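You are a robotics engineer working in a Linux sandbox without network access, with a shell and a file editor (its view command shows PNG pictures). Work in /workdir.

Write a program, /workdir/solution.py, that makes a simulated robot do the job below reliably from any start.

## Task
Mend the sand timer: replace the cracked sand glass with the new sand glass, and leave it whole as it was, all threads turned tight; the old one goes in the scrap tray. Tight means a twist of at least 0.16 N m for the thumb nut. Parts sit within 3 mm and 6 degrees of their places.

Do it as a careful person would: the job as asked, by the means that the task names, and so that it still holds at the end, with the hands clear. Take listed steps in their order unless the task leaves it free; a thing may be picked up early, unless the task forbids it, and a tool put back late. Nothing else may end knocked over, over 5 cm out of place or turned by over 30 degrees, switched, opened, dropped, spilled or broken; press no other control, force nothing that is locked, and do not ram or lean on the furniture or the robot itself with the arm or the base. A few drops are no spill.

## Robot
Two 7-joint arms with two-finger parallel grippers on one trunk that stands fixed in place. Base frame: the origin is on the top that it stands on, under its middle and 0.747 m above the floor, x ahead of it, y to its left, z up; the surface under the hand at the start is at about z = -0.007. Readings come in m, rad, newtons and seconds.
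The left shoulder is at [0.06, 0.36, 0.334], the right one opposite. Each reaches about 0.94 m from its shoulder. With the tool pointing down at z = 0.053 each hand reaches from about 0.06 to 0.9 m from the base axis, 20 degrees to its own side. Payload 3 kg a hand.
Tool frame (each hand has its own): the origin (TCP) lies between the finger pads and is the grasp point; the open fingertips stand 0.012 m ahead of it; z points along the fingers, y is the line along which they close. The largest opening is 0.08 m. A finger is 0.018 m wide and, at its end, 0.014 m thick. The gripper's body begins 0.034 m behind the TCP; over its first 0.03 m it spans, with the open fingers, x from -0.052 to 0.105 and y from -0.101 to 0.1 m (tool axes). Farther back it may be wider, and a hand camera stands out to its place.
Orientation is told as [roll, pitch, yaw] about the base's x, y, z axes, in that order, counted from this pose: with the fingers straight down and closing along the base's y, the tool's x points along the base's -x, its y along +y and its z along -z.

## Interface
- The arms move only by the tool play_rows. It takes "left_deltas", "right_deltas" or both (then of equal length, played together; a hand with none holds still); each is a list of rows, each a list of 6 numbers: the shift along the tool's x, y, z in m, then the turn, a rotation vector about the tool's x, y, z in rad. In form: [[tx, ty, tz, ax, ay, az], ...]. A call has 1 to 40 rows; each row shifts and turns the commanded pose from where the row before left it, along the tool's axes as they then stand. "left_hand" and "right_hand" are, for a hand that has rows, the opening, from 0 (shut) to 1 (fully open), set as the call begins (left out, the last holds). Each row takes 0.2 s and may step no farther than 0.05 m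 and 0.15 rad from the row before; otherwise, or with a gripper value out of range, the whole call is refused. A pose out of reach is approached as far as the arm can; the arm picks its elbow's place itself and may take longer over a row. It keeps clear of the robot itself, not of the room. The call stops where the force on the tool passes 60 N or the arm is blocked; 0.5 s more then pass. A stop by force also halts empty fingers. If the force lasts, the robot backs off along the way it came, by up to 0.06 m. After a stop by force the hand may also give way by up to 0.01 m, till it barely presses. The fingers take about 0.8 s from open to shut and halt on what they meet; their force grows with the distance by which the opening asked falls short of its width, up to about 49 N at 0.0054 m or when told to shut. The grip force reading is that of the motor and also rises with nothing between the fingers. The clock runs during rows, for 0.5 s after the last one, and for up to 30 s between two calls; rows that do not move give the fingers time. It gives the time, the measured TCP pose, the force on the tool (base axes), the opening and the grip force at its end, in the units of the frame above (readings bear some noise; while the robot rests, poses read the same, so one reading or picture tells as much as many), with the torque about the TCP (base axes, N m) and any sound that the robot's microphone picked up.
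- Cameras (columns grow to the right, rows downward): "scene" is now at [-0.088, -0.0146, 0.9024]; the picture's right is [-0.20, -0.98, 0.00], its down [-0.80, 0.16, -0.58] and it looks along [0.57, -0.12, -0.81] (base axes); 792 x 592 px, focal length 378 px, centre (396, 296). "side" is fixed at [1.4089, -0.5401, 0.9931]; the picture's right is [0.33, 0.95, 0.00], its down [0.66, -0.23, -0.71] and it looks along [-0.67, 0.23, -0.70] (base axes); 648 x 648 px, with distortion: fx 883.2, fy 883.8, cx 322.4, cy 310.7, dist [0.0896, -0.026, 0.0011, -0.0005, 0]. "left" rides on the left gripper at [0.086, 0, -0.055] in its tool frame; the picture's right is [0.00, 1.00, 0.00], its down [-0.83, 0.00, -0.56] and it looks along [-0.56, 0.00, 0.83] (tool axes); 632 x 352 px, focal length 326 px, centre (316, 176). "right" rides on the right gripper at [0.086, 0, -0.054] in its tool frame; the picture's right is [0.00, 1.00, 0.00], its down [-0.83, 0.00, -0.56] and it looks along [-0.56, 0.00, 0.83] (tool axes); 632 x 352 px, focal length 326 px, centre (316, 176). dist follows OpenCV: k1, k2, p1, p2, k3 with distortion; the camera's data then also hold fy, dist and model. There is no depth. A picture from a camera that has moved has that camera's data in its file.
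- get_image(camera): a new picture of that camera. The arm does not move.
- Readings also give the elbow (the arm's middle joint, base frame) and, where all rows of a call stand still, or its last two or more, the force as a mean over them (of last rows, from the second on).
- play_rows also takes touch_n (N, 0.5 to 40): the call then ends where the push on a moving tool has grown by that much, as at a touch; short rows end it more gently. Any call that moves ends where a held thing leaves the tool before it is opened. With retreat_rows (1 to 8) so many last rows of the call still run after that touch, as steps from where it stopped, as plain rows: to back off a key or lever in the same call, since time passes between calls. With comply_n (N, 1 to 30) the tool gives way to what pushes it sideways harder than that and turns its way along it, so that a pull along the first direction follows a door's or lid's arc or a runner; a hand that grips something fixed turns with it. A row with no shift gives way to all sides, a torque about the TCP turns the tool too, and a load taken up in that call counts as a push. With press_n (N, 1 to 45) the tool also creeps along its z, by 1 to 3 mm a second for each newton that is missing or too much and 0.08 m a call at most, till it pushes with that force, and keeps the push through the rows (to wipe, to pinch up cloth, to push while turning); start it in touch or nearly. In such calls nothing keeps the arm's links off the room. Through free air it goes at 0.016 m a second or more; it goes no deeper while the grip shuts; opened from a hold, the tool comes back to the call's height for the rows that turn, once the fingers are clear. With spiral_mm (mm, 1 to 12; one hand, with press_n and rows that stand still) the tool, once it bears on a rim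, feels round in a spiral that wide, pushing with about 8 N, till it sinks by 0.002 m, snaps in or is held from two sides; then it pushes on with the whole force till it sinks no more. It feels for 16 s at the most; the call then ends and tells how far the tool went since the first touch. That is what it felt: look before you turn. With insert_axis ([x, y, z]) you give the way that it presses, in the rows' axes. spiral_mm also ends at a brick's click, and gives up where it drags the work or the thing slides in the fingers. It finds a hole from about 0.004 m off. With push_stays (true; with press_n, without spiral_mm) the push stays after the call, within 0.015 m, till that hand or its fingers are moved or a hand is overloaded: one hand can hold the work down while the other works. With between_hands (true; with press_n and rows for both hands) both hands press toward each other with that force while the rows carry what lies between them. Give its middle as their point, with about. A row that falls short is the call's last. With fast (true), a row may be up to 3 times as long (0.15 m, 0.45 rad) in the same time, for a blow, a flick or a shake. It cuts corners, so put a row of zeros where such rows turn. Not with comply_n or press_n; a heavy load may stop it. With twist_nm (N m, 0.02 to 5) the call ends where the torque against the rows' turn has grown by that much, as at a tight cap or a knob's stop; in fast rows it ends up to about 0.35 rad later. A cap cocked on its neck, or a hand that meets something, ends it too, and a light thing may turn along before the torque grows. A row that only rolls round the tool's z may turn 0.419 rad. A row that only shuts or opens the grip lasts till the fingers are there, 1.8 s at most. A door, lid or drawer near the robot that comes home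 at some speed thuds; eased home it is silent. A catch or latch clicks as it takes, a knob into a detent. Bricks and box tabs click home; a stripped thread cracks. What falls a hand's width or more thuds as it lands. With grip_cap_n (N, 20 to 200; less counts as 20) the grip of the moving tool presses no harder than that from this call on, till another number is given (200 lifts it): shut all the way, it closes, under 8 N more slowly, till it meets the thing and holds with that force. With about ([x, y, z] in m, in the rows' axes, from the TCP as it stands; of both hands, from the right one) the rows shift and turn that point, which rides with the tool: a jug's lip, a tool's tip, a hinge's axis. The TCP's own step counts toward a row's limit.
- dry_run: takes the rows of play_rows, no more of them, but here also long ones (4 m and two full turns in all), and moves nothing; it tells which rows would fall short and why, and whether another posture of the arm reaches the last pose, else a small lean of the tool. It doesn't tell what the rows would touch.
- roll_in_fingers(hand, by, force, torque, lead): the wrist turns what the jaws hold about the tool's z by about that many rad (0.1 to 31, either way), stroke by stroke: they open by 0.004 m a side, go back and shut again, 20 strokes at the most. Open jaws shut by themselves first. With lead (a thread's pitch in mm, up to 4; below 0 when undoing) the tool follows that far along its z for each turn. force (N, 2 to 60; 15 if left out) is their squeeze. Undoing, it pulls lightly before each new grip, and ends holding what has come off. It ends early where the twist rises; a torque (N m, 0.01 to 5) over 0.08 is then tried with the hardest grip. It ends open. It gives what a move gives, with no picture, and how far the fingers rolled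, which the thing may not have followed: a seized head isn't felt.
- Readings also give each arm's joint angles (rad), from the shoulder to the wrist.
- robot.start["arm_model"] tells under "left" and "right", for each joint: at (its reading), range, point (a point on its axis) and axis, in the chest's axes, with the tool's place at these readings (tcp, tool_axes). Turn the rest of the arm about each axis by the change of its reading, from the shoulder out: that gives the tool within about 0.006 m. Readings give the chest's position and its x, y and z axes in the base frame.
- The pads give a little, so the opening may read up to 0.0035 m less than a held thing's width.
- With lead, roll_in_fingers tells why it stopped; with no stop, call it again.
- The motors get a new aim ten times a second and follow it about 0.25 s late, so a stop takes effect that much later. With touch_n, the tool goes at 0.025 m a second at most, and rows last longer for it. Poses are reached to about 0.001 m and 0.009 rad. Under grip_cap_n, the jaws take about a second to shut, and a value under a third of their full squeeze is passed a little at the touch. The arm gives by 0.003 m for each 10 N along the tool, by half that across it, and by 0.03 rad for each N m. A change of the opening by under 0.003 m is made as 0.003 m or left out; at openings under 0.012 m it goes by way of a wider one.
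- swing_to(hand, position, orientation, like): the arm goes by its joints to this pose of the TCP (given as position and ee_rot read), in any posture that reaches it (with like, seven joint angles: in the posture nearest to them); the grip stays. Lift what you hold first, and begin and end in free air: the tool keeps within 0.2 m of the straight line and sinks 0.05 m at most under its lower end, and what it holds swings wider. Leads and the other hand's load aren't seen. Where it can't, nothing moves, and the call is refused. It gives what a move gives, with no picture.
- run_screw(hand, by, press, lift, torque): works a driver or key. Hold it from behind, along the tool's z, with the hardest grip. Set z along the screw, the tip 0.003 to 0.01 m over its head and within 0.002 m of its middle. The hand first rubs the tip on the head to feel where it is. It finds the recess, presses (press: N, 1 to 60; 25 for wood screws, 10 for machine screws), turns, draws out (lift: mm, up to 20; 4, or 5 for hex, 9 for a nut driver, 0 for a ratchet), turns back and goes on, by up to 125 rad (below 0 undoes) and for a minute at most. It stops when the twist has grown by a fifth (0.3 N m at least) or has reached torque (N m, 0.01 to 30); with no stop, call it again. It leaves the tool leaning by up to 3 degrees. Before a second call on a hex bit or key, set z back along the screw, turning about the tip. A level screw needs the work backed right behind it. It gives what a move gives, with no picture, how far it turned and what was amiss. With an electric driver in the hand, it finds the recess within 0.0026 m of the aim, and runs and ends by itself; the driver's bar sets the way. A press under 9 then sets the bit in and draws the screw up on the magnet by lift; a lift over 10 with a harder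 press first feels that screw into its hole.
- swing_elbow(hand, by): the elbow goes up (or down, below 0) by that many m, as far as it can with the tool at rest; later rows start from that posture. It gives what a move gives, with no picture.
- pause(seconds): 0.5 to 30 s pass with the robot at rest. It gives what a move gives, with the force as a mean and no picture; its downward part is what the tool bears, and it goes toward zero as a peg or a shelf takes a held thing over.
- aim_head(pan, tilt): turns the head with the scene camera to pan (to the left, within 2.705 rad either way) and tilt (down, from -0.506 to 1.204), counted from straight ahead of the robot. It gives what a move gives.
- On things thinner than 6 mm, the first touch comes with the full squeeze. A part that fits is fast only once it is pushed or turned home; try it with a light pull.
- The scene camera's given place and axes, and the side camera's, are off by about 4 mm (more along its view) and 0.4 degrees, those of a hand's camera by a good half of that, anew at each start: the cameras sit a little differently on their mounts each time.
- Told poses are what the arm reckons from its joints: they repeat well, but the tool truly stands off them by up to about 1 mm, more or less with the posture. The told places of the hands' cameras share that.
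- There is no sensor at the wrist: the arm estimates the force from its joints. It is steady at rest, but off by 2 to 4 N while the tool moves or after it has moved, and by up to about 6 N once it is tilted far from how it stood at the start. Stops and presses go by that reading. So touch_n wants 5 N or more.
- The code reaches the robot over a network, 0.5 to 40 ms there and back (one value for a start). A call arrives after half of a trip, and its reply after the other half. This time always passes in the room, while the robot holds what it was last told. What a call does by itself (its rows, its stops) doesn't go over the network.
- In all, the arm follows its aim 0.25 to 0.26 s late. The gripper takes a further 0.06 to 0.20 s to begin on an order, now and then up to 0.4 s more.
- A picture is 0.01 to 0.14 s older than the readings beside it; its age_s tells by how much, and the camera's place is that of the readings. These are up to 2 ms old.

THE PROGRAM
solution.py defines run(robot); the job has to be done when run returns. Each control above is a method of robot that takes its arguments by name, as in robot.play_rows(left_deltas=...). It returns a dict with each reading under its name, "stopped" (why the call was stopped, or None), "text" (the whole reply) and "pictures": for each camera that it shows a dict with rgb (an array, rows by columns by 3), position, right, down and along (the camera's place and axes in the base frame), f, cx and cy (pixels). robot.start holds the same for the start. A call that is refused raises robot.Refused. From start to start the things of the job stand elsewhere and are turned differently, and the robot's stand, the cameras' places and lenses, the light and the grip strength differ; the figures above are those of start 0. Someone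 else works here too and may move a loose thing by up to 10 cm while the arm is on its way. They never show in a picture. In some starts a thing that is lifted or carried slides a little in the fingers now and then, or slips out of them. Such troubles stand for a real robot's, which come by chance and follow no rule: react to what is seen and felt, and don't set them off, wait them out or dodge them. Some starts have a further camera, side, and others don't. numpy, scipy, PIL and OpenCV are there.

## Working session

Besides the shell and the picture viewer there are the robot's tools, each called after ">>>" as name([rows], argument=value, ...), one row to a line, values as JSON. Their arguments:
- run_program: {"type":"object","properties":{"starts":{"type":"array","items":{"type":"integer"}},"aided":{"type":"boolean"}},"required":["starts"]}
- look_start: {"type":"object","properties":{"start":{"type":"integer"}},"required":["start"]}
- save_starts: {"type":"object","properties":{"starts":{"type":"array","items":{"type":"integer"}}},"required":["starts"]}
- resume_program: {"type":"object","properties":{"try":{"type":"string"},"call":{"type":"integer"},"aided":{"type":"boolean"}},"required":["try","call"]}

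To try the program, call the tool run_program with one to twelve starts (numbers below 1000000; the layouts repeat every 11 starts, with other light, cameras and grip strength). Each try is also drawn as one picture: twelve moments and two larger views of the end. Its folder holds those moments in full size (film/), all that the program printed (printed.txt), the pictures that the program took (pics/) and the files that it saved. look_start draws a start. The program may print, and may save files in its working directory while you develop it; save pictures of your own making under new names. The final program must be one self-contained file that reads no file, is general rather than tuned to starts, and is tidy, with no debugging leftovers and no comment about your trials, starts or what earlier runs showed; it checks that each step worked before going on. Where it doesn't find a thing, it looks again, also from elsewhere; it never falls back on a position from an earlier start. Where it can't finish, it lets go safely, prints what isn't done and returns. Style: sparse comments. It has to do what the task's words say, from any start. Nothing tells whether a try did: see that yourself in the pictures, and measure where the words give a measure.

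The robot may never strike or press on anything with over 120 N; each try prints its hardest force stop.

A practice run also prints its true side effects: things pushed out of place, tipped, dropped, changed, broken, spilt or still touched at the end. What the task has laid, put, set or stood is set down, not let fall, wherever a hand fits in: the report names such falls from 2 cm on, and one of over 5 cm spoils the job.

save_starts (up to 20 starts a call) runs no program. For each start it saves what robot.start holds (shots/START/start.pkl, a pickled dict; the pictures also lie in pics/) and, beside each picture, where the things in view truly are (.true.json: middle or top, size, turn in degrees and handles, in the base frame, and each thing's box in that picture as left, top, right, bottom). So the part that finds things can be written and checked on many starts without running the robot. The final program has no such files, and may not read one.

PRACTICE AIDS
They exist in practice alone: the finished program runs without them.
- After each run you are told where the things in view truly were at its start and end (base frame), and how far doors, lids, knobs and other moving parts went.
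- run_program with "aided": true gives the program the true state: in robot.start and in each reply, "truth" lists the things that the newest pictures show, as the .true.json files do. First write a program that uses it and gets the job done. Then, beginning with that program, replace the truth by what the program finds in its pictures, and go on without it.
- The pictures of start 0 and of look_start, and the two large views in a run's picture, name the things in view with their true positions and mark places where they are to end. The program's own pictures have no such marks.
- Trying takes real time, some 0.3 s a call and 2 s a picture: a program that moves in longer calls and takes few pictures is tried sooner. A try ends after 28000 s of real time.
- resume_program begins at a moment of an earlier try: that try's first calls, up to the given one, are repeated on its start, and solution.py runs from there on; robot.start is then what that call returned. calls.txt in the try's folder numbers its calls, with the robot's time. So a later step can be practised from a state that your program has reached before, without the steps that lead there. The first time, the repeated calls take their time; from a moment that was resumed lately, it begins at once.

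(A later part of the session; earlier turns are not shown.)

```bash
cd /workdir; cat src/g_nuts.py
```

```text
    # -------- the nuts

    def at_nut(self, nut, twist, above=0.0):
        return self.arm.twisted(self.where(nut).apply(UP * (nut.grip + above)), twist)

    def inward(self, nut):
        return -unit(self.frame.pose.R @ (nut.seat * FLAT))

    def nut_rise(self, nut, views):
        """How high a nut stands over its seat in two crossed views."""
        pose, shifts = self.where(nut), np.outer(np.arange(-16, 17) * 2.5e-4, UP)
        pose = Pose(pose.p + shifts[sum(view.scan(NUT, pose, shifts, 2.0) for view in views).argmax()], pose.R)
        pose = refine(views, NUT, pose, [5e-4, 5e-4, 0.002, 0, 0, 0])[0]
        if max(view.score(NUT, pose) for view in views) < 0.7 * nut.sure:
            raise nut.doubt("isn't seen on its stud")
        return self.frame.pose.local(pose.p)[2] - NUT_Z

    def reach_nut(self, nut, twist):
        arm = self.arm
        arm.jaws(nut.opening)
        views = self.pinpoint(self.frame, lambda: self.at_nut(nut, twist, 0.045))
        rise = self.nut_rise(nut, views)
        if abs(rise - self.fitted[nut]) > 0.0008:
            self.fitted[nut] = max(rise, 0.0)
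        arm.move(self.at_nut(nut, twist, 0.02), 0.015, 0.001)
        if arm.lower(self.at_nut(nut, twist)) > 0.002:
            raise Trouble(f"the fingers don't go round the {nut.name}")

    def follow(self, part, views):
        """Find the timer again round the part that is between the fingers; returns how far it has swung."""
        before, axis = self.frame.pose, part.seat * FLAT
        rough, fine = (moved(self.model(self.frame, flag), -axis) for flag in (True, False))
        pivot = np.r_[self.arm.pose.p[:2], before.p[2]]
        for span in (0.7, math.pi):
            turns = [turn_z(before.yaw + a) for a in np.arange(-span, span, 0.05)]
            poses = [refine(views, rough, pose, [0.002, 0.002, 0.001, 0, 0, 0.05])[0]
                     for view in views for _, pose in search(view, rough, pivot, 0.003, turns, keep=3)[:1]]
            score, pose = max(((np.mean([v.score(rough, pose) for v in views]), pose) for pose in poses), key=FIRST)
            if score > self.frame.sure:
                pose = refine(views, fine, Pose(np.r_[pose.p[:2], pivot[2]], pose.R), [0.001, 0.001, 0, 0, 0, 0.02])[0]
                self.frame.pose = pose @ upright(-axis)
                return wrap(pose.yaw - before.yaw)
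        raise Trouble("the timer is lost from sight")

    def pinch(self, nut):
        if abs(self.arm.jaws(0.0) - nut.width) > 0.004:
            raise Trouble(f"the {nut.name} can't be gripped")

    def grip_nut(self, nut):
        """A light push down and toward the middle keeps all three feet on the table, so the timer doesn't swing."""
        arm = self.arm
        arm.move(upright(self.at_nut(nut, 0).p, arm.aim.yaw), 0.005)
        self.pinch(nut)
        arm.shift(0.0008 * self.inward(nut) - 0.0016 * UP)

    def turn_nut(self, nut, angle, **options):
        stopped = self.arm.roll(angle, UP * angle / TURN * PITCH, **options)
        if stopped:
            raise Trouble(f"the {nut.name} doesn't turn: {stopped}")
        self.fitted[nut] = float(np.clip(self.fitted[nut] + angle / TURN * PITCH, 0, THREAD))

    def free_nut(self, nut):
        """Open the fingers till the nut stands midway between them; returns that picture."""
        arm = self.arm
        for _ in range(4):
            arm.jaws(nut.opening)
            view = self.look()
            if abs(self.offset(view, nut, upright(np.r_[arm.pose.p[:2], self.where(nut).p[2]]))[1]) < 0.0019:
                return view
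            arm.jaws(nut.width - 0.001)
        raise Trouble(f"the {nut.name} clings to the fingers")

    def regrip(self, nut, twist):
        """Let a nut go and wind the wrist back; returns the timer's swing and the nut's height as they are seen."""
        arm = self.arm
        arm.shift((arm.pose.p - arm.aim.p) * FLAT)
        views = [self.free_nut(nut)]
        arm.wind(twist, UP * (self.at_nut(nut, 0).p[2] - arm.pose.p[2]))
        views.append(self.look())
        return self.follow(nut, views), self.nut_rise(nut, views)

    def unscrew(self, nut):
        """Run a nut up its stud and lift it off. Strokes are short until the timer is seen not to swing along."""
        self.reach_nut(nut, -Arm.TWIST)
        if self.fitted[nut] > THREAD - 0.0008 and self.lift_nut(nut):
            return
        left, angle, swung = THREAD - self.fitted[nut] + 0.5 * PITCH, TURN / 12, 0.0
        for _ in range(24):
            self.grip_nut(nut)
            self.turn_nut(nut, angle)
            swing, rise = self.regrip(nut, -Arm.TWIST)
            left = max(left - (angle - swing) / TURN * PITCH, THREAD - rise - 0.0008)
            if left < 0 and self.lift_nut(nut):
                return
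            angle, swung = (STROKE, swung) if abs(swing) < 0.15 else (TURN / 12, swung + abs(swing))
            if swung > 0.9:
                break
        raise Trouble(f"the {nut.name} doesn't come off")

    def lift_nut(self, nut):
        """Lift a nut a little, and on if the timer is felt and seen to stay behind."""
        arm, plate = self.arm, self.where(self.plate)
        arm.move(upright(self.at_nut(nut, 0).p, arm.aim.yaw), 0.005, 0.0007)
        if not self.grasp(nut):
            return False
        rise, idle, height = self.fitted.pop(nut), arm.read("ft_force")[2], arm.aim.p[2]
        for _ in range(2):
            arm.shift(UP * 0.006, 3)
            if idle - arm.read("ft_force")[2] > 6:
                break
        else:
            score, seen = search(self.look(), DISC, plate.p, 0.004, rises=np.arange(-2, 14) * 0.001)[0]
            if score > 0.8 * self.plate.sure and seen.p[2] < plate.p[2] + 0.004:
                arm.shift(UP * 0.022, 4)
                return True
        arm.shift(UP * (height - 0.002 - arm.aim.p[2]), 5)
        self.fitted[nut], arm.load = rise, None
        self.regrip(nut, -Arm.TWIST)
        return False

    def start_nut(self, nut):
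        """Set the held nut on its stud, feeling round if it lands on the tip, and give it its first turn."""
        arm, frame = self.arm, self.frame
        self.pinpoint(frame, lambda: arm.twisted(frame.pose.apply(nut.seat + UP * (0.035 + nut.grip)), Arm.TWIST))
        self.gauge()
        hand = upright(frame.pose.apply(nut.seat + UP * THREAD), arm.aim.yaw + arm.held.yaw) @ arm.held.inverse()
        for start in [UP * 0.007, *ring(0.0012, 0.007, 6)]:
            arm.move(Pose(hand.p + start, hand.R), 0.01, 0.0005)
            short = arm.lower(hand.nudged([0, 0, -0.003, 0, 0, 0]))
            if short < 0.0055:
                break
        else:
            raise nut.doubt("doesn't go onto its stud")
        if short < 0.001:
            raise Trouble(f"the {nut.name} doesn't meet its stud")
        arm.shift(0.0006 * self.inward(nut) - 0.0008 * UP)
        self.fitted[nut], arm.load = THREAD, None
        self.turn_nut(nut, -STROKE, about=arm.held.p)
        self.regrip(nut, Arm.TWIST)

    def screw_on(self, nut):
        """Run a nut down its stud to just short of its seat."""
        if nut in self.fitted and not nut.astray:
            self.reach_nut(nut, Arm.TWIST)
        else:
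            self.carry(nut, self.start_nut, self.frame)
        for count in range(14):
            flats = min(math.floor(12 * self.fitted[nut] / PITCH - 1.5), 9)
            if flats <= 0:
                return self.arm.shift(UP * 0.045, 3)
            self.grip_nut(nut)
            self.turn_nut(nut, -flats * TURN / 12)
            swing, rise = self.regrip(nut, Arm.TWIST)
            self.fitted[nut] -= swing / TURN * PITCH
            self.fitted[nut] = float(np.clip(self.fitted[nut], rise - 0.0012, rise + 0.0012))
            if swing < -0.3 and rise < 2 * PITCH:
                self.fitted[nut] = 0.0
            if count > 2 and rise > THREAD - PITCH:
                break
        self.arm.shift(UP * 0.045, 3)
        self.unscrew(nut)
        raise Trouble(f"the {nut.name} doesn't run down its thread")

    # -------- with both hands

    def turn_timer(self, yaw):
        """Lift the timer a little by its knob and set it down turned, in the place where it first stood."""
        arm, frame = self.arm, self.frame

        def missing():
            return wrap(yaw - frame.pose.yaw)

        def station():
            poses = [frame.pose @ upright(UP * (frame.grip + 0.047), k * TURN / 6) for k in range(6)]
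            poses = [pose for pose in poses if abs(arm.twist(pose)) < Arm.TWIST]
            return min(poses, key=lambda pose: abs(arm.twist(pose) + missing() / 2))

        for _ in range(4):
            if abs(missing()) < 0.06 and np.linalg.norm((self.home.p - frame.pose.p) * FLAT) < 0.012:
                return
            arm.jaws(frame.opening)
            self.pinpoint(frame, station)
            hand = upright(frame.pose.apply(UP * frame.grip), arm.aim.yaw)
            arm.move(hand.nudged([0, 0, 0.02, 0, 0, 0]), 0.015, 0.0007)
            if arm.lower(hand) > 0.002 or not self.grasp(frame):
                raise Trouble("the timer's knob can't be gripped")
            angle, by = missing(), (self.home.p - frame.pose.p) * FLAT
            try:
                arm.shift(UP * 0.01, 4)
                arm.roll(angle, by, rate=0.12)
                arm.lower(hand)
            except Dropped:
                raise Trouble("the timer slipped out of the fingers") from None
            finally:
                pose, arm.load = arm.pose @ arm.held, None
                frame.pose = upright(np.r_[pose.p[:2], frame.pose.p[2]], pose.yaw)
            arm.jaws(frame.opening)
            self.follow(self.plate, [self.look()])
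            arm.shift(UP * 0.045, 3)
        raise Trouble("the timer can't be turned")

    def beside(self, timer, nut, heading, back=0.0):
        """The helping hand's pose with its fingers on both sides of a nut; it leans away from the working hand."""
        return (upright(timer.apply(nut.seat + UP * self.fitted[nut]), heading)
                @ Pose(np.array([-0.004 - back, 0, 0.019 + back / 3]), LEANING))

    def stance(self, nut):
        """Which arm steadies the timer for a nut, at which other nut, and how the timer has to stand for that."""
        options = []
        for helper, worker in (self.arms, self.arms[::-1]):
            other = self.nuts[(self.nuts.index(nut) - helper.sign) % 3]
            slant = math.atan2(*(nut.seat - other.seat)[1::-1])
            for angle in (0.95, 0.7, 1.2, 0.45):
                heading = helper.bearing(self.home.p) - helper.sign * angle
                timer = upright(self.home.p, heading - slant)
                room = min(self.clearance(self.beside(timer, other, heading, back), self.frame, helper, 0.035)
                           for back in (0, 0.03, 0.06, 0.13))
                cost = (100 * max(0.015 - room, 0) + 10 * max(worker.reach(timer.p) - 0.65, 0)
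                        + abs(angle - 0.95) + 0.1 * (worker is not self.arm))
                options.append((cost, worker, helper, other, slant, timer))
        return min(options, key=FIRST)[1:]

    def steadied(self, nut, work, sense):
        """The timer is too light to bear a twist, so the other hand steadies it at the next nut and feels the twist there."""
        worker, helper, other, slant, timer = self.stance(nut)
        frame = self.frame
        self.switch_to(worker)
        self.turn_timer(timer.yaw)
        self.reach_nut(nut, worker.twist(upright(self.where(nut).p, frame.pose.yaw + slant + (6 - sense) * TURN / 12)))
        heading = frame.pose.yaw + slant
        ready = self.beside(frame.pose, other, heading, 0.13)
        helper.jaws(0.04)
        if helper.aim.tilt < 0.5:
            self.travel(self.outside(helper, ready), helper)
        self.travel(ready, helper)
        try:
            helper.move(self.beside(frame.pose, other, heading, 0.025), 0.02, 0.001)
            helper.move(self.beside(frame.pose, other, heading), 0.005, 0.001)
            idle, lever = np.array(helper.read("ft_force")), sense * np.cross(frame.pose.R @ (nut.seat - other.seat), UP)
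            helper.jaws(other.width + 0.003)
            work(nut, lambda: float((helper.read("ft_force") - idle) @ lever))
        finally:
            helper.jaws(0.04)
            helper.move(ready, 0.02)
        worker.shift(UP * 0.045, 3)

    def loosen(self, nut, felt):
        """Undo a nut till felt(), the twist on it, is gone."""
        arm = self.arm
        start = arm.twist(arm.aim)
        for stroke in range(8):
            self.pinch(nut)
            self.turn_nut(nut, TURN / 6, rate=0.07)
            twist = felt()
            arm.jaws(nut.opening)
            if stroke and twist < TIGHT:
                return
            arm.wind(start)
        raise Trouble(f"the {nut.name} doesn't come loose")

    def tighten(self, nut, felt):
        """Turn a nut in short strokes till felt(), the twist on it, is twice what counts as tight.
        Less will do where the fingers slip on it stroke after stroke."""
        arm = self.arm
        start, most, slips = arm.twist(arm.aim), 0.0, 0
        for _ in range(28):
            self.pinch(nut)
            twist = 0.0
            while twist < 2 * TIGHT and start - arm.twist(arm.aim) < TURN / 6 - 0.01:
                self.turn_nut(nut, -TURN / (36 if max(twist, most) < 0.3 * TIGHT else 72))
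                twist = max(twist, felt())
            arm.jaws(nut.opening)
            most, slips = (max(most, twist), slips + 1) if twist > 0.6 * TIGHT else (0.0, 0)
            if most >= max(2.25 - 0.25 * slips, 1.1) * TIGHT or slips == 9:
                self.twists[nut], self.fitted[nut] = most, 0.0
                return
            arm.wind(start)
        raise Trouble(f"the {nut.name} doesn't get tight")
```

```bash
cd /workdir; cat src/h_fallen.py src/i_main.py
```

```text
    # -------- parts that have fallen

    def look_round(self, p, height):
        """Pictures of a place from four sides."""
        self.use(p)
        arm, views = self.arm, []
        arm.jaws(Arm.SPAN)
        back = 0.27 * (self.bench.z + height - p[2])
        for twist in np.array([2.2, 0.8, -0.8, -2.2]) * math.copysign(1, arm.twist(arm.aim)):
            self.travel(self.raised(self.overlooking(arm.twisted(p, twist).apply(np.array([-back, 0, 0])), twist, height)))
            views.append(self.look())
        return views

    def others(self, part):
        """Points on everything else that is known to stand on the table."""
        things = [t for t in self.things if t is not part and self.where(t) is not None]
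        return np.concatenate([self.where(t).apply(t.skin) for t in things])

    def hunt(self, part, views, places, guesses=()):
        """The score and likeliest pose of a loose part, whichever way up; places are (middle, radius) of level areas."""
        middle = UP * part.height / 2
        solids, taken = moved(DISC if part is self.plate else part.solids, -middle), cKDTree(self.others(part))
        skin, compass = part.skin - middle, yaws(TURN, 0.2 if part.height > 0.1 else 0.53)

        def pulled(pose):
            for spread in (0.008, 0.004):
                pose = refine(views, solids, pose, [0.004, 0.004, spread, 0.2, 0.2, 0])[0]
            return pose

        def score(pose):
            scores = np.array([view.score(solids, pose) for view in views])
            if part in self.nuts or part is self.cup:
                core, around = pose.p + ring(0.005), pose.p + ring(part.radius + 0.008)
                scores += np.clip([view.yellowness(core) - view.yellowness(around) for view in views], 0, 0.3) - 0.1
            shared = (taken.query(pose.apply(skin))[0] < 0.004).mean()
            return np.sort(scores) @ [0, 0.2, 0.4, 0.4] - 3 * max(shared - 0.5, 0) - self.mistaken(part, pose @ upright(-middle))

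        def evidence(pose):
            return sum((view.hits(solids, pose) - 0.25).sum() for view in views)

        found = [pulled(pose @ upright(middle)) for pose in guesses]
        for level, radius in places:
            for tilt in part.rests:
                lean = turn_y(math.radians(tilt))
                rest = level - UP * (skin @ lean[2]).min()
                turns, rises = ([R @ lean for R in compass], [0.003]) if tilt % 180 else ([lean], [0, 0.004, 0.008])
                poses = sweep(views, solids, rest, radius, turns, rises, views[0].camera.p[2] - rest[2], 0.4 if tilt else 0.18)[0]
                found += [pulled(pose) for _, pose in poses[:5]] or [Pose(rest, lean)]
        best = max(found, key=score)
        top = score(best)
        near = [pose for pose in found if np.linalg.norm(pose.p - best.p) < 0.02]
        if part in self.nuts:
            near += [pulled(Pose(best.p, R @ turn_y(math.pi / 2))) for R in compass]
        for _ in range(2):
            best = max(near, key=evidence)
            near += [pulled(best @ Pose(UP * k * part.height / 5 * (part.height < 0.1), turn_y(math.pi))) for k in (-1, 0, 1)]
        return top, max(near, key=evidence) @ upright(-middle)

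    def locate(self, part, radius):
        """Search in and round the place where a part was last, then make sure of it from nearer by."""
        last = self.where(part).apply(UP * part.height / 2) * FLAT + UP * self.bench.z
        part.pose = upright(last)
        self.fitted.pop(part, None)
        ledges = [(self.frame.pose.p + UP * z, 0.06) for z in part.ledges]
        around = (last + ring(0.2, count=6)).clip([0.28, -0.7, -1], [0.8, 0.7, 1])
        for centre, radius in [(last, radius)] + [(centre, 0.2) for centre in around]:
            score, pose = self.hunt(part, self.look_round(centre, 0.26), [(centre, radius)] + ledges * (radius > 0.1))
            if score > 0.8 * part.sure:
                skin = pose.apply(part.skin)
                level = np.r_[pose.apply(UP * part.height / 2)[:2], skin[:, 2].min()]
                views = self.look_round(level, skin[:, 2].max() + 0.11 - self.bench.z)
                score, pose = self.hunt(part, views, [(level - UP * 0.003, 0.015)], [pose])
                if score > 1.2 * part.sure:
                    return pose
        raise Stuck(f"the {part.name} is nowhere to be seen")

    def seated(self, part):
        off = self.frame.pose.local(part.pose.apply(np.outer([0, part.grip], UP))) - part.seat
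        if np.abs(off[:, :2]).max() < 0.004 and -0.003 < off[0, 2] < 0.012 and part.pose.tilt < 0.4:
            self.fitted[part] = off[0, 2] if off[0, 2] > 0.002 else 0.0
        return part in self.fitted

    def handy(self, part):
        """Whether a part stands upright where it can be taken in the usual way."""
        if part.pose.tilt * max(part.radius, part.height / 2) > 0.003:
            return False
        p = part.pose.p
        part.pose = upright(np.r_[p[:2], self.bench.z] if p[2] < self.bench.z + 0.002 else p)
        self.use(p, self.frame.pose.p, part=part)
        self.arm.jaws(max(part.opening, 0.035) + 0.003)
        return 0.28 < self.arm.reach(p) < 0.77 and self.margin(self.roomiest(p + UP * part.grip, ANY_HEADING, part), part) > 0

    def landings(self, part, held):
        """Hand poses over the table from which a held part comes to stand or lie, as (cost, pose, tilt), best first."""
        options, rests = [], np.radians([0, -90, 90, 180])
        tipping = np.abs(np.abs(np.sin(rests)) * math.pi / 2 - math.atan2(part.width, part.height)) - 0.07
        for lean in np.radians(range(-50, 75, 5)):
            hand = Pose(np.zeros(3), turn_y(lean))
            load = hand @ held
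            foot = load.apply(part.skin)[:, 2].min()
            low = min(foot, self.arm.fingertips(hand, 0)[:, 2].min(), hand.apply(Arm.PALM)[:, 2].min() - 0.003)
            if foot - low < 0.013:
                off = np.abs(wrap(math.atan2(load.R[0, 2], load.R[2, 2]) - rests)) / tipping
                costs = off + 3 * off ** 6 + [0, 2, 2.2, 5.5] + (0.3 if lean > 0 else 1) * lean ** 2 + 40 * (foot - low)
                stance = Pose(-np.r_[load.apply(UP * part.height / 2)[:2], low], hand.R)
                options += [(cost, stance, rest) for cost, rest in zip(costs, rests)]
        return sorted(options, key=FIRST)

    def awkwardness(self, part, cramped):
        """A measure of how awkward a pose of the hand at a part is; it is infinite where there is no room."""
        arm, others, hulls = self.arm, self.others(part), self.obstacles(part)
        floor = np.clip(part.pose.apply(part.skin)[:, 2].min(), self.bench.z, self.bench.z + 0.014)
        ground = self.bench.z + ndimage.minimum_filter(self.bench.heights, 1 + 2 * cramped)

        def penalty(hand, opening, width):
            body = arm.body(hand)
            room = min(arm.room(hand, opening, width, others), body[:, 2].min() - floor,
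                       4 * (arm.fingertips(hand, opening)[:, 2].min() - floor + 0.002),
                       (body[:, 2] - ground[self.bench.index(body)]).min() + 0.008,
                       self.bench.clearance(body[len(Arm.PALM):], hulls, 0.004))
            again = sum(np.linalg.norm(hand.p - old.p) < 0.01 and np.abs(hand.R - old.R).max() < 0.4 for old in self.missed)
            return math.inf if room < -0.001 else (600 * max(0.005 - room, 0) + 2 * again + 2.5 * (not arm.at_ease(hand))
                                                   + 0.5 * hand.tilt ** 2 + 0.05 * abs(arm.twist(hand)))

        return penalty

    def holds(self, part, cramped):
        """The ways to grip a part across its axis. Where it is cramped, the hand may stand off to one side
        with the jaws wide open, and a nut is round enough to be gripped as if it stood."""
        arm, penalty = self.arm, self.awkwardness(part, cramped)
        pose = Pose(part.pose.p, turn_z(math.atan2(*part.pose.R[1::-1, 2])) @ turn_y(part.pose.tilt))
        if cramped and part in self.nuts:
            pose = upright(pose.apply(UP * part.height / 2) - UP * part.height / 2)
        found = []
        for height, width, slant in part.girths:
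            opening = Arm.SPAN if cramped else width + 0.014
            sides = np.unique(np.array([-1, 0, 1]) * ((opening - width) / 2 - 0.005) * cramped)
            for pitch in np.radians(range(-slant, slant + 1, 5)):
                grip = Pose(UP * height, turn_y(pitch)) @ upright(UP * 0.006)
                hands = [pose @ Pose(np.zeros(3), R) @ grip @ Pose(np.array([0, y, 0]), np.eye(3)) for R in yaws(TURN, 0.262) for y in sides]
                hands = [hand for hand in hands if hand.tilt < 0.9 and abs(arm.twist(hand)) < Arm.TWIST + 0.25 * cramped]
                if hands and arm.room(grip, width + 0.003, width + 0.003, part.skin) > 0:
                    cost = self.landings(part, grip.inverse())[0][0]
                    found += [Hold(cost + penalty(hand, opening, width), hand, width, opening, grip.inverse()) for hand in hands]
        return found

    def approach(self, hand):
        """The nearest pose back along the hand's axis at which the arm is clear of everything."""
        for distance in np.arange(0.04, 0.3, 0.02):
            ready = hand @ upright(UP * distance)
            if self.clearance(ready) > 0.01:
                break
        return ready

    def feasible(self, arms, options):
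        """The first of options(), which begin with a cost and a hand pose, that one of the arms can get to."""
        for arm in arms:
            self.switch_to(arm)
            for option in sorted(options(), key=FIRST)[:200]:
                if option[0] < math.inf and arm.reaches(option[1]) and arm.reaches(self.approach(option[1])):
                    return option
        return None

    def reach_in(self, hand, opening):
        """Come to a pose along the hand's axis; returns the way back and whether the hand got there."""
        self.arm.jaws(opening)
        ready = self.approach(hand)
        self.travel(ready)
        return ready.p - hand.p, self.arm.lower(hand, hand.R[:, 2]) < 0.004

    def draw_out(self, back):
        self.arm.shift(back, math.ceil(np.linalg.norm(back) / 0.006))

    def pick_up(self, part, arms):
        """Try to take a part however it lies; false if there is no way to."""
        hold = self.feasible(arms, lambda: self.holds(part, False)) or self.feasible(arms, lambda: self.holds(part, True))
        if not hold:
            return False
        arm, (back, there) = self.arm, self.reach_in(hold.hand, hold.opening)
        if there and abs(arm.jaws(0.0) - hold.width + 0.001) < 0.005:
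            arm.load, arm.held = part, hold.held
        else:
            arm.jaws(hold.opening)
            self.missed.append(hold.hand)
        self.draw_out(back)
        return True

    def strokes(self, part, away):
        """Poses with the shut fingertips just over the far side of a part's back, as (cost, pose)."""
        skin, penalty, widest = part.pose.apply(part.skin), self.awkwardness(part, True), max(g[1] for g in part.girths)
        backs = [UP * height for height, width, _ in part.girths if width == widest and part.height > 0.1] or [UP * part.height / 2]
        turns = [side @ turn_y(lean) @ R for lean in np.arange(0.1, 0.95, 0.16) for side in yaws(TURN, 0.4) for R in yaws(TURN, 0.53)]
        found = []
        for back in part.pose.apply(np.array(backs)):
            top = np.r_[back[:2], skin[np.linalg.norm((skin - back) * FLAT, axis=1) < part.radius, 2].max()]
            hands = [Pose(top - away * part.radius / 3 + R[:, 2] * Arm.TIP + UP * 0.005, R) for R in turns]
            found += [(penalty(hand, 0, 0) + penalty(Pose(hand.p + away * part.radius, hand.R), 0, 0), Pose(hand.p + UP * 0.005, hand.R))
                      for hand in hands if abs(self.arm.twist(hand)) < Arm.TWIST]
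        return found

    def roll_out(self, part, arms):
        """Stroke a part away from whatever hems it in; false if there is no way to."""
        off = (part.pose.apply(UP * part.height / 2) - np.r_[self.others(part), self.bench.cells[self.bench.heights > 0]]) * FLAT
        away = unit(np.exp(-np.linalg.norm(off, axis=1) / 0.02) @ unit(off))
        choice = self.feasible(arms, lambda: self.strokes(part, away))
        if not choice:
            return False
        arm, hand, penalty, stroke = self.arm, choice[1], self.awkwardness(part, True), away * part.radius
        back, _ = self.reach_in(hand, 0.0)
        for _ in range(4):
            if (arm.lower(Pose(hand.p - UP * 0.016, hand.R)) < 0.001
                    or penalty(Pose(np.r_[arm.aim.p[:2], hand.p[2]] + stroke, hand.R), 0, 0) == math.inf):
                break
            arm.shift(stroke - UP * 0.001, 8, touch_n=15)
            arm.shift(UP * 0.008)
            arm.shift(-stroke / 2)
        self.draw_out(back)
        return True

    @staticmethod
    def tipping(part, side):
        """Hand poses, from a flat part's middle, along which one finger of the wide-open jaws gets under its rim
        and tips it on edge; and those along which it is let down again from a leaning stand."""
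        pivot, finger = np.array([0, -side * part.radius, 0]), upright([0, -side * Arm.SPAN / 2, Arm.TIP])
        up = [Pose(pivot + (2 * part.radius - under) * np.array([0, side * math.cos(angle), math.sin(angle)]),
                   turn_x(-side * np.clip(2.1 - 1.77 * angle, 0, 0.7))) @ finger
              for angle, under in zip(np.radians([5, 6, 15, 27, 39, 51, 63, 68]), np.array([-7, 9, 11, 12, 13, 14, 16, 26]) / 1000)]
        return up, [Pose(pivot, turn_x(-side * 0.35)) @ upright(-pivot) @ up[-1]] + up[4::-1]

    def turn_over(self, part, arms):
        """Tip the overturned plate on edge, grip its rim, and let it down on its other face; false if there is no way to."""
        foot = np.r_[part.pose.p[:2], max(part.pose.apply(part.skin)[:, 2].min(), self.bench.z)]

        def options():
            penalty, rising = self.awkwardness(part, True), part.pose.R[:, 2] * FLAT
            ways = [([Pose(foot, R) @ hand for hand in self.tipping(part, side)[0]], side) for side in (1, -1) for R in yaws(TURN)]
            return [(sum(penalty(hand, Arm.SPAN, Arm.SPAN) for hand in up) - 300 * (up[0].p - foot) @ rising, up[0], up, side)
                    for up, side in ways if abs(self.arm.twist(up[0])) < Arm.TWIST]

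        choice = part is self.plate and part.pose.tilt > 2 and self.feasible(arms, options)
        if not choice:
            return False
        arm, (_, _, up, side) = self.arm, choice
        down = self.tipping(part, -side)[1]
        spot = self.free_place(part, self.obstacles(part), [down[0], down[-1]])
        if not spot:
            return False
        self.missed.append(up[0])
        if self.reach_in(up[0], Arm.SPAN)[1]:
            for hand in up[1:]:
                arm.move(hand, 0.006)
            if 0.006 < arm.jaws(0.0) < 0.014:
                arm.load, arm.held = part, Pose(UP * (part.radius - up[-1].p[2] + foot[2]), turn_x(-side * math.pi / 2))
                self.travel((spot @ down[0]).nudged([0, 0, 0.04, 0, 0, 0]))
                arm.lower(spot @ down[0])
                part.pose, arm.load = spot, None
                arm.jaws(Arm.SPAN)
                for hand in down[1:]:
                    arm.move(spot @ hand, 0.006)
        arm.jaws(Arm.SPAN)
        self.draw_out(arm.aim.R[:, 2] * 0.06)
        return True

    def lay_down(self, part):
        """Set a part down in a roomy place: upright if the hold on it allows, else lying ready for a hold that does."""
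        arm, plans = self.arm, []
        for cost, stance, tilt in self.landings(part, arm.held):
            lying = 1 < abs(tilt) < 2
            plans.append((cost + 0.5, [stance], lying))
            if lying:
                across = Pose(np.array([-part.height / 4, 0, 0.025]), turn_y(-0.35))
                plans.append((cost, [stance, upright([0, 0, 0], math.pi * (tilt > 0)) @ across], lying))
        for cost, stances, lying in sorted(plans, key=FIRST):
            spot = cost < 8 and self.free_place(part, self.obstacles(self.board if lying else None), stances, lying)
            if spot:
                break
        else:
            raise Stuck(f"there is no room for the {part.name}")
        hand = spot @ stances[0]
        self.travel(Pose(hand.p + UP * 0.045, hand.R))
        if arm.lower(Pose(hand.p - UP * 0.004, hand.R)) > 0.012 + part.height / 2:
            self.bench.avoid(spot.p)
            raise Trouble(f"the {part.name} doesn't come down on the table")
        part.pose, arm.load = arm.pose @ arm.held, None
        arm.jaws(arm.read("opening") + 0.016)
        arm.shift(UP * 0.06, 6)

    def recover(self, part):
        """Find a part that has gone astray, and bring it to stand where it can be taken; the arms take turns at it."""
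        misses = len(self.missed)
        for attempt in range(9):
            radius = 0.06 if self.arm.load else 0.2
            if self.arm.load:
                self.lay_down(part)
            part.pose = self.locate(part, radius)
            if part is self.old and part.pose.R[:, 2] @ turn_z(self.arm.bearing(part.pose.p)) @ [-0.2, 0, 1] < 0:
                part.pose = part.pose @ Pose(UP * part.height, turn_y(math.pi))
            if (part is self.old and self.scrapped()) or self.seated(part) or self.handy(part):
                part.astray = False
                return
            self.use(part.pose.p)
            arms = sorted(self.arms, key=lambda arm: arm is self.arm, reverse=attempt % 4 < 2)
            ways = [self.turn_over, self.pick_up, self.roll_out]
            if len(self.missed) > misses and part.pose.p[2] < self.bench.z + 0.06 and part is not self.plate:
                ways.reverse()
            misses = len(self.missed)
            if not any(way(part, arms) for way in ways):
                raise Stuck(f"the {part.name} can't be reached as it lies")
        raise Stuck(f"the {part.name} can't be set upright")

    # -------- all of it

    def back_off(self):
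        arm = self.arm
        arm.ease()
        if not arm.load and arm.read("gripper_force") > 5:
            arm.jaws(arm.read("opening") + 0.007)
        arm.shift(arm.aim.R[:, 2] * np.clip(self.bench.z + 0.33 - arm.pose.p[2], 0, 0.045), 6)
        if arm.crowded(arm.pose.p):
            arm.shift(0.06 * unit(np.r_[arm.pose.p[:2] - arm.shoulder * [1, -1], 0]), 4)
        arm.square_elbow()

    def persist(self, step, *args):
        """Do a step; after a mishap, get clear and go at it again."""
        trouble = None
        for _ in range(7):
            try:
                if trouble and self.arm:
                    self.back_off()
                return step(*args)
            except Dropped:
                arm, part = self.arm, self.arm.load
                part.pose, arm.load = arm.pose @ arm.held, None
                trouble = part.doubt("slipped out of the fingers")
            except (Trouble, self.robot.Refused) as mishap:
                trouble = mishap
            print(f"Mishap: {trouble}")
        raise Stuck(trouble)

    def carry(self, part, put, to):
        if part.astray:
            self.recover(part)
        if self.arm.load is not part:
            self.use(self.where(part).p, to.pose.p, part=part)
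            self.take(part)
        put(part)

    def discard(self):
        """Bring the cracked glass to the scrap tray, or see that it is still there."""
        old = self.old
        if old.astray:
            self.recover(old)
        elif self.scrapped() and old.pose.tilt < 0.3:
            self.use(old.pose.p)
            self.travel(self.raised(self.arm.twisted(old.pose.p, self.arm.sign * 0.8) @ upright([-0.06, 0, 0.24])))
            if not self.recognise(self.look(), old, 0.008):
                raise old.doubt("isn't seen in the tray")
        if not self.scrapped():
            self.carry(old, self.scrap, self.tray)

    def mend(self):
        frame = self.frame
        self.survey()
        self.persist(self.use, frame.pose.p, self.tray.pose.p)
        self.home, main = frame.pose, self.arm
        for nut in self.nuts:
            self.persist(self.steadied, nut, self.loosen, 1)
        self.persist(self.switch_to, main)
        for part in self.nuts + [self.plate, self.cup]:
            self.persist(self.carry, part, self.park, frame)
        self.persist(self.discard)
        for part in (self.new, self.cup, self.plate):
            self.persist(self.carry, part, self.fit, frame)
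        for nut in self.nuts:
            self.persist(self.screw_on, nut)
        for nut in reversed(self.nuts):
            self.persist(self.steadied, nut, self.tighten, -1)
        self.persist(self.turn_timer, self.home.yaw)
        self.persist(self.discard)

    def unload(self):
        if self.arm:
            self.back_off()
            if self.arm.load:
                self.lay_down(self.arm.load)

    def leave(self):
        for arm in self.arms:
            self.retire(arm)

    def undone(self):
        return ([] if self.scrapped() and not self.old.astray else ["the cracked glass isn't in the scrap tray"]) + [
            f"the {part.name} isn't in its place" for part in (self.new, self.cup, self.plate) if part not in self.fitted] + [
            f"the {nut.name} isn't felt to be tight" for nut in self.nuts if self.twists.get(nut, 0) < TIGHT]


def run(robot):
    job = Job(robot)
    for stage in (job.mend, lambda: job.persist(job.unload), lambda: job.persist(job.leave)):
        try:
            stage()
        except (Stuck, Trouble, robot.Refused) as trouble:
            print(f"Stopped: {trouble}")
    print("Not done: " + "; ".join(job.undone()) if job.undone() else "The sand timer is mended.")
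```

```bash
cd /workdir; cat dev/surv.py; echo ------; cat dev/t_map.py; echo ------; cat dev/t_room.py; echo -----; cat dev/tail.py; echo ----; cat dev/inject.py; echo ----; cat dev/m_full.py; ls runs | tail -30; du -sh runs
```

```text
exec(open('/workdir/dev/vis.py').read())
class Fake:
    Refused=Exception
    def __init__(s,n):
        s.start=pickle.load(open(f'/workdir/shots/{n}/start.pkl','rb'))
def surveyed(n,f=None):
    f=f or sorted(glob.glob(f'/workdir/runs/02[01]_start{n}/pics/004_scene.png'))[0]
    job=Job(Fake(n%11)); job.retire=lambda a:None; job.head_view=lambda pan=None: lv(f)
    job.survey(); return job
PX=400
def topview(job,ext=(0.0,0.95,-0.75,0.65)):
    xs=np.arange(ext[1],ext[0],-1/PX); ys=np.arange(ext[3],ext[2],-1/PX)
    P=np.stack(np.meshgrid(xs,ys,[job.bench.z],indexing='ij'),-1)[:,:,0]
    u=job.bench.view.project(P).astype(np.float32)
    im=cv2.remap(job.bench.view.rgb[:,:,::-1],u[...,0],u[...,1],cv2.INTER_LINEAR)
    px=lambda p:(int((ext[3]-p[1])*PX),int((ext[1]-p[0])*PX))
    return np.ascontiguousarray(im),P,px
def outl(im,m,c):
    cv2.drawContours(im,cv2.findContours(np.uint8(m),cv2.RETR_LIST,cv2.CHAIN_APPROX_NONE)[0],-1,c,1)
def quick(n):
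    f,P=pickle.load(open('/workdir/dev/surv.pkl','rb'))[n]
    job=Job(Fake(n%11))
    for t,p in zip((job.frame,job.tray,job.new),P): t.pose=Pose(*p)
    job.bench=Bench(lv(f),job.frame.pose.p); job.bench.map_out([job.frame,job.tray],[job.new]); return job
------
exec(open('/workdir/dev/surv.py').read())
def restored(run):
    d=pickle.load(open(sorted(glob.glob(f'/workdir/runs/{run}/case*.pkl'))[0],'rb')); n=int(run.split('start')[1]); job=Job(Fake(n%11))
    for t in job.things: t.pose=d['poses'][t.name] and Pose(*d['poses'][t.name])
    job.fitted={p:0 for p in job.nuts+[job.plate,job.cup,job.old]}
    f=[f for f in sorted(glob.glob(f'/workdir/runs/{run}/pics/*_scene.png')) if '000_' not in f][-1]
    job.bench=Bench(lv(f),job.frame.pose.p); job.bench.map_out([job.frame,job.tray],job.new,job.board); return job,d
if __name__=='__main__':
  I=[]
  for run in sys.argv[1:]:
    job,d=restored(run); im,P,px=topview(job); im=np.uint8(255*(im/255)**.6); G=lambda g:g[job.bench.index(P)].T
    outl(im,G(d['room'])>0,(0,255,0)); outl(im,G(d['room'])>0.07,(255,255,0)); outl(im,G(d['heights'])>0.2,(0,0,255)); outl(im,G(d['heights'])>0,(0,160,255)); cv2.putText(im,run,(5,15),0,0.5,(255,255,255),1); I.append(im)
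  cv2.imwrite('/tmp/m.png',np.hstack(I))
------
exec(open('/workdir/dev/t_mc.py').read().split("def best")[0])
def spots(job,part,limit=40):
    room=job.bench.room.copy(); out=[]
    while len(out)<limit:
        s=job.free_place(part,job.obstacles())
        if not s: break
        out.append(s.p); job.bench.room[job.bench.index(s.p)]=0
    job.bench.room=room; return out
def one(n):
    job=scene(n); im,P,px=topview(job); G=lambda g:g[job.bench.index(P)].T; im[G(job.bench.room)<=0]//=2; outl(im,G(job.bench.room)>0.07,(255,255,0)); outl(im,G(job.bench.heights)>0.2,(0,0,255)); main=job.arm; txt=str(n)
    for a in job.arms:
        job.arm=a; S=spots(job,job.plate); txt+=' %s%s%d r%.2f'%(a.side[0],'*'*(a is main),len(S),a.reach(job.frame.pose.p))
        for p in S: cv2.circle(im,px(p),2 if a is main else 3,(0,255,0) if a is main else (255,0,255),-1 if a is main else 1)
    cv2.putText(im,txt,(5,15),0,0.5,(255,255,255),1); print(txt,flush=True); return im
if __name__=='__main__':
    from multiprocessing import Pool
    with Pool(2) as P: I=P.map(one,[0,1,5,7,8,3])
    cv2.imwrite('/tmp/m.png',np.vstack([np.hstack(I[k:k+3]) for k in (0,3)]))
-----


# ================= development only
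import json, traceback, time, pickle
LOG = open('log.txt', 'w')
def fm(v, k=1000, d=1): return '[' + ','.join('%.*f' % (d, x * k) for x in np.ravel(v)) + ']'
def show(x):
    if isinstance(x, Pose): return fm(x.p) + 'y%.1f' % math.degrees(x.yaw) + ('t%.1f' % math.degrees(x.tilt) if x.tilt > 0.002 else '')
    if isinstance(x, Thing): return x.name
    if isinstance(x, (float, np.floating)): return '%.4g' % x
    if isinstance(x, np.ndarray): return fm(x)
    if isinstance(x, (tuple, list)): return '(' + ' '.join(show(y) for y in x[:6]) + ')'
    if isinstance(x, View): return 'view%d' % getattr(x, 'n', 0)
    if isinstance(x, Arm): return x.side
    if callable(x): return getattr(x, '__name__', 'f')
    return str(x)[:60]
DEPTH = [0]
def log(*a): print(' ' * DEPTH[0] + ' '.join(map(str, a)), file=LOG, flush=True)
ARM_MODEL = {'left': {'at': [0.551, 0.21869, 0.06754, 1.58563, -0.01484, 1.3371, 0.61959], 'range': [[-2.86234, 2.86234], [-1.72788, 1.72788], [-2.86234, 2.86234], [0.10472, 3.03687], [-2.86234, 2.86234], [-0.57596, 3.12414], [-3.64774, 2.07694]], 'point': [[0.06, 0.36, 0.0], [0.06, 0.36, 0.0], [0.1184, 0.3241, 0.3085], [0.184, 0.2773, 0.2906], [0.5042, 0.05, 0.2822], [0.5042, 0.05, 0.2822], [0.5758, -0.0012, 0.1753]], 'axis': [[0.0, 0.0, -1.0], [0.5236, 0.852, 0.0], [-0.1849, 0.1136, -0.9762], [0.5785, 0.8155, -0.0146], [-0.7916, 0.5657, 0.231], [0.5814, 0.8136, -0.0002], [-0.0003, 0.0005, 1.0]], 'slides': [False, False, False, False, False, False, False], 'tcp': [0.5758, -0.0013, 0.0753], 'tool_axes': [[-1.0, 0.0008, -0.0003], [0.0008, 1.0, -0.0005], [0.0003, -0.0005, -1.0]]}, 'right': {'at': [-0.17279, -0.58713, -0.05829, 2.45254, -0.03386, 1.27514, -0.21328], 'range': [[-2.86234, 2.86234], [-1.72788, 1.72788], [-2.86234, 2.86234], [0.10472, 3.03687], [-2.86234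, 2.86234], [-0.57596, 3.12414], [-3.64774, 2.07694]], 'point': [[0.06, -0.36, 0.0], [0.06, -0.36, 0.0], [-0.1125, -0.3299, 0.2631], [-0.0457, -0.3464, 0.3087], [0.3363, -0.4313, 0.2759], [0.3363, -0.4313, 0.2759], [0.4224, -0.4498, 0.169]], 'axis': [[0.0, 0.0, 1.0], [0.1719, 0.9851, 0.0], [-0.5457, 0.0953, 0.8325], [0.2194, 0.9751, 0.0323], [0.9354, -0.2009, -0.2909], [0.2099, 0.9777, -0.0001], [0.0005, -0.0002, -1.0]], 'slides': [False, False, False, False, False, False, False], 'tcp': [0.4225, -0.4498, 0.069], 'tool_axes': [[-1.0, -0.0017, -0.0005], [-0.0017, 1.0, -0.0002], [0.0005, -0.0002, -1.0]]}}
class Spy:
    def __init__(s, robot): s.r, s.start, s.Refused, s.n, s.truth, s.t, s.pics = robot, {'arm_model': ARM_MODEL, **robot.start}, robot.Refused, 0, None, 0, []
    def __getattr__(s, name):
        def call(**k):
            o = getattr(s.r, name)(**k); s.n += 1; s.t = o.get('time_s', s.t)
            s.truth = o.get('truth', s.truth)
            if name == 'play_rows':
                h = 'left' if 'left_deltas' in k else 'right'; rows = np.array(k[h + '_deltas'])
                ex = {a: b for a, b in k.items() if 'deltas' not in a}
                L = [l for l in o['text'].split('\n') if not l.startswith(('right', 'chest', 'head', 'left', 'time', 'stops so'))]
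                log('.', s.n, 't%.0f' % s.t, h[0], len(rows), fm(rows[:, :3].sum(0)), '%.2f' % rows[:, 5].sum(), *['%s=%s' % (a[-5:], show(b)) for a, b in ex.items()], '> p', fm(o[h + '_position']), fm(o[h + '_ee_rot'], 57.3), 'F', fm(o[h + '_ft_force'], 1), 'Tz%.2f' % o[h + '_ft_torque'][2], 'H', fm(o[('left' if h == 'right' else 'right') + '_ft_force'], 1), 'q', fm(o[h + '_joint angles'][:3], 1, 2), 'o%.1f' % (o[h + '_opening'] * 1000), 'g%.0f' % o[h + '_gripper_force'], *[l[:110] for l in L])
            else:
                s.pics.append(dict(n=s.n, name=name, truth=s.truth))
                log('.', s.n, name, o['text'][:200]) if name == 'dry_run' else log('.', s.n, name, *list(k.values())[:1], fm(o[k['hand'] + '_joint angles'], 1, 2) + str(o['stopped'] or '') if name == 'swing_to' else ' '.join('%s%sy%g%s' % (t['name'][:5], fm(t['centre'], d=0), t['yaw'], 't%g' % t['tilt'] if t.get('tilt') else '') for t in s.truth or [] if 'yaw' in t and 'centre' in t and t['name'][:7] not in ('timer l', 'scrap t', 'spares ')))
            return o
        return call
def trace(cls, name, pre=False, extra=None):
    f = getattr(cls, name)
    def g(self, *a, **k):
        if pre: log('>', name, *map(show, a))
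        DEPTH[0] += pre
        try: r = f(self, *a, **k)
        finally: DEPTH[0] -= pre
        if not pre or r is not None: log('=', name, *map(show, a), '->', show(r), extra(self, *a) if extra else '')
        return r
    setattr(cls, name, g)
for name in 'steadied look_round survey calibrate seek take park scrap fit unscrew screw_on start_nut turn_timer tighten loosen let_go recover locate pick_up lay_down leave roll_out discard turn_over reach_in'.split():
    if hasattr(Job, name): trace(Job, name, True)
NAMES = {'timer': ('timer frame', 0.0853, 90), 'top plate': ('top plate', 0.013, 90), 'new glass': ('new sand glass', 0.058, 0), 'cracked glass': ('cracked sand glass', 0.058, 0), 'thumb nut': ('thumb nut', 0.01, 0), 'cup': ('cup', 0.0055, 0)}
def true_of(job, thing, near=None):
    name, dz, dy = NAMES.get('thumb nut' if 'nut' in thing.name else thing.name, (thing.name, 0, 0))
    c = [t for t in job.robot.truth or [] if name in t['name'] and 'centre' in t]
    if not c: return None
    near = job.where(thing).p if near is None else near
    t = min(c, key=lambda t: np.linalg.norm(np.array(t['centre']) - near))
    return upright(np.array(t['centre']) - UP * dz, math.radians(t['yaw'] + dy)), t.get('tilt', 0)
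def terr(job, thing=None, pose=None):
    thing = thing or job.frame; pose = pose or job.where(thing); t = true_of(job, thing, pose.p)
    return 'ERR%sy%.1f t%g' % (fm(pose.p - t[0].p), math.degrees(wrap(pose.yaw - t[0].yaw, thing.period or 1e-9)), t[1]) if t else ''
LAST = [0, 0]
_search = search
def search(*a, **k):
    r = _search(*a, **k); LAST[:] = r[0] if r else (0, 0); return r
trace(Job, 'recognise', extra=lambda s, v, t, *a: 's%.2f %s' % (LAST[0], show(t.pose)))
trace(Job, 'pinpoint', extra=lambda s, t, *a: show(t.pose) + ' ' + terr(s, t))
trace(Job, 'gauge', extra=lambda s, *a: 'held ' + show(s.arm.held) + (lambda t: ' TRUE ' + fm(s.arm.pose.local(t[0].p)) + 't%g' % t[1] if t else '')(true_of(s, s.arm.load, s.arm.pose.p)))
trace(Job, 'follow', extra=lambda s, n, *a: 's%.2f rise %.2f nut %s %s' % (LAST[0], s.fitted[n] * 1000, show(s.where(n)), terr(s)))
for name in 'feel_table spot_from_afar set_down grasp nut_rise lift_nut offset seated handy scrapped stroking'.split():
    if hasattr(Job, name): trace(Job, name)
trace(Arm, 'lower')
_fp = Job.free_place
def free_place(s, part, h, st=(), *a):
    r = _fp(s, part, h, st, *a); log('= free_place', part.name, show(list(st)), show(r)); return r
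Job.free_place = free_place
_play = Arm.play
def play(self, rows, **k):
    try: return _play(self, rows, **k)
    finally: log('~', fm(self.pose.p - self.aim.p))
Arm.play = play
def run(robot):
    spy = Spy(robot); job = Job(spy); t0 = time.time()
    try:
        main(job)
        print('done', spy.n, 'calls', spy.t, 's')
    except Exception as e:
        log(traceback.format_exc()); print('FAILED', spy.n, spy.t, repr(e)[:200], traceback.format_exc().strip().split('\n')[-4].strip()[-60:])
    log('mounts', *[fm(a.mount.p) + fm(Rotation.from_matrix(a.mount.R).as_rotvec(), 57.3, 2) for a in job.arms], 'real', time.time() - t0)
    json.dump(spy.pics, open('pics.json', 'w'))
    json.dump({a.side: [a.mount.p.tolist(), a.mount.R.tolist()] for a in job.arms}, open('mounts.json', 'w'))
def main(job):
    try: job.mend()
    finally: job.persist(job.unload); job.persist(job.leave); print(job.undone(), [round(t, 2) for t in job.twists.values()])
----

RNG = np.random.default_rng()
DROP = dict(delay=None, t0=None)
_play2 = Arm.play
def play(self, rows, **k):
    rows = list(rows)
    if self.load and DROP['delay'] is not None and not k:
        t, z = self.robot.t, self.pose.p[2]
        DROP.setdefault('z', z)
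        for i, row in enumerate(rows):
            if DROP['t0'] is None and z > DROP['z'] + 0.02: DROP['t0'] = t
            if DROP['t0'] is not None and t >= DROP['t0'] + DROP['delay']:
                DROP.update(delay=None, t0=None); DROP.pop('z')
                if i: _play2(self, rows[:i])
                load, self.load = self.load, None
                log('INJECTED DROP', load.name)
                _play2(self, [self.STILL], **{self.side + '_hand': min(1, (self.read('opening') + 0.005) / 0.08)})
                _play2(self, rows[i:i + 2] + [[0, 0, 0.012, 0, 0, 0]])
                _play2(self, [self.STILL], **{self.side + '_hand': 0.0})
                self.load = load
                if self.read('opening') > 0.01: log('DID NOT DROP'); raise Trouble('no drop')
                DROP['mine'] = 1
                raise Dropped
            t += 0.2; z += row[2]
    return _play2(self, rows, **k)
Arm.play = play
_look = Arm.look
def look(self):
    v = _look(self); v.n = self.robot.n; v.truth = self.robot.truth; return v
Arm.look = look
def tp(p): return None if p is None else (np.array(p.p), np.array(p.R))
def save_case(job, part, views, places, found=None):
    d = dict(part=part.name, places=places, z=job.bench.z, poses={t.name: tp(t.pose) for t in job.things}, fitted={t.name: r for t, r in job.fitted.items()}, found=tp(found),
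             views=[dict(n=v.n, camera=tp(v.camera), hand=tp(v.hand), covered=np.packbits(v.covered), truth=v.truth) for v in views], side=job.arm.side,
             room=np.float32(job.bench.room), heights=np.float32(job.bench.heights))
    pickle.dump(d, open('case%04d.pkl' % job.robot.n, 'wb'))
def true_fallen(job, part, views, near):
    name = NAMES['thumb nut' if 'nut' in part.name else part.name][0]
    c = [t for v in views for t in v.truth or [] if name in t['name'] and 'centre' in t]
    if part in job.nuts:
        others = [job.where(n).apply(UP * 0.01) for n in job.nuts if n is not part]
        c = [t for t in c if min(np.linalg.norm(o - t['centre']) for o in others) > 0.008]
    return min(c, key=lambda t: np.linalg.norm(near - t['centre'])) if c else None
_hunt = Job.hunt
def hunt(job, part, views, places, *g):
    t0 = time.time(); s, pose = _hunt(job, part, views, places, *g); save_case(job, part, views, places, pose)
    m = pose.apply(UP * part.height / 2); t = true_fallen(job, part, views, m) or dict(centre=[0, 0, 0], tilt=-1); rel = job.frame.pose.local(np.array(t['centre']))
    line = '%s s%.2f e%.1f t%d/%d r%d z%d' % (part.name[:5], s, 1000 * np.linalg.norm(m - t['centre']), math.degrees(pose.tilt), t['tilt'], 1000 * np.hypot(*rel[:2]), 1000 * rel[2])
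    log('HUNT', len(places), line, '%ds' % (time.time() - t0))
    if len(places) == 1: print('%s%d/%d' % (part.name[:2], t['tilt'], 100 * np.hypot(*rel[:2])), end=' ')
    return s, pose
Job.hunt = hunt
import builtins
def print(*a, **k):
    if str(a[0]).startswith('Mishap') and not k:
        log(*a)
        if 'slipped' in a[0] and DROP.pop('mine', 0): return
        return builtins.print('M:' + a[0][12:90], end='; ')
    builtins.print(*a, **k)
----
SEEN = set()
_carry = Job.carry
def carry(job, part, put, to):
    if (part, put.__name__) not in SEEN and not part.astray:
        SEEN.add((part, put.__name__)); DROP.pop('z', None)
        DROP.update(delay=RNG.uniform(1.0, 5.5) if RNG.random() < (0.6 if part in job.nuts else 1) else None, t0=None)
    try: return _carry(job, part, put, to)
    finally: DROP.update(delay=None)
Job.carry = carry
for _n in ('park', 'fit', 'scrap', 'start_nut'): getattr(Job, _n).__name__ = _n
052_start61
052_start62
052_start63
052_start64
052_start65
052_start66
053_start67
053_start68
053_start69
053_start70
053_start71
053_start72
053_start73
053_start74
053_start75
053_start76
053_start77
054_start69
055_start78
055_start79
055_start80
055_start81
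055_start82
055_start83
055_start84
055_start85
055_start86
055_start87
055_start88
055_start89
8.2G	runs
```

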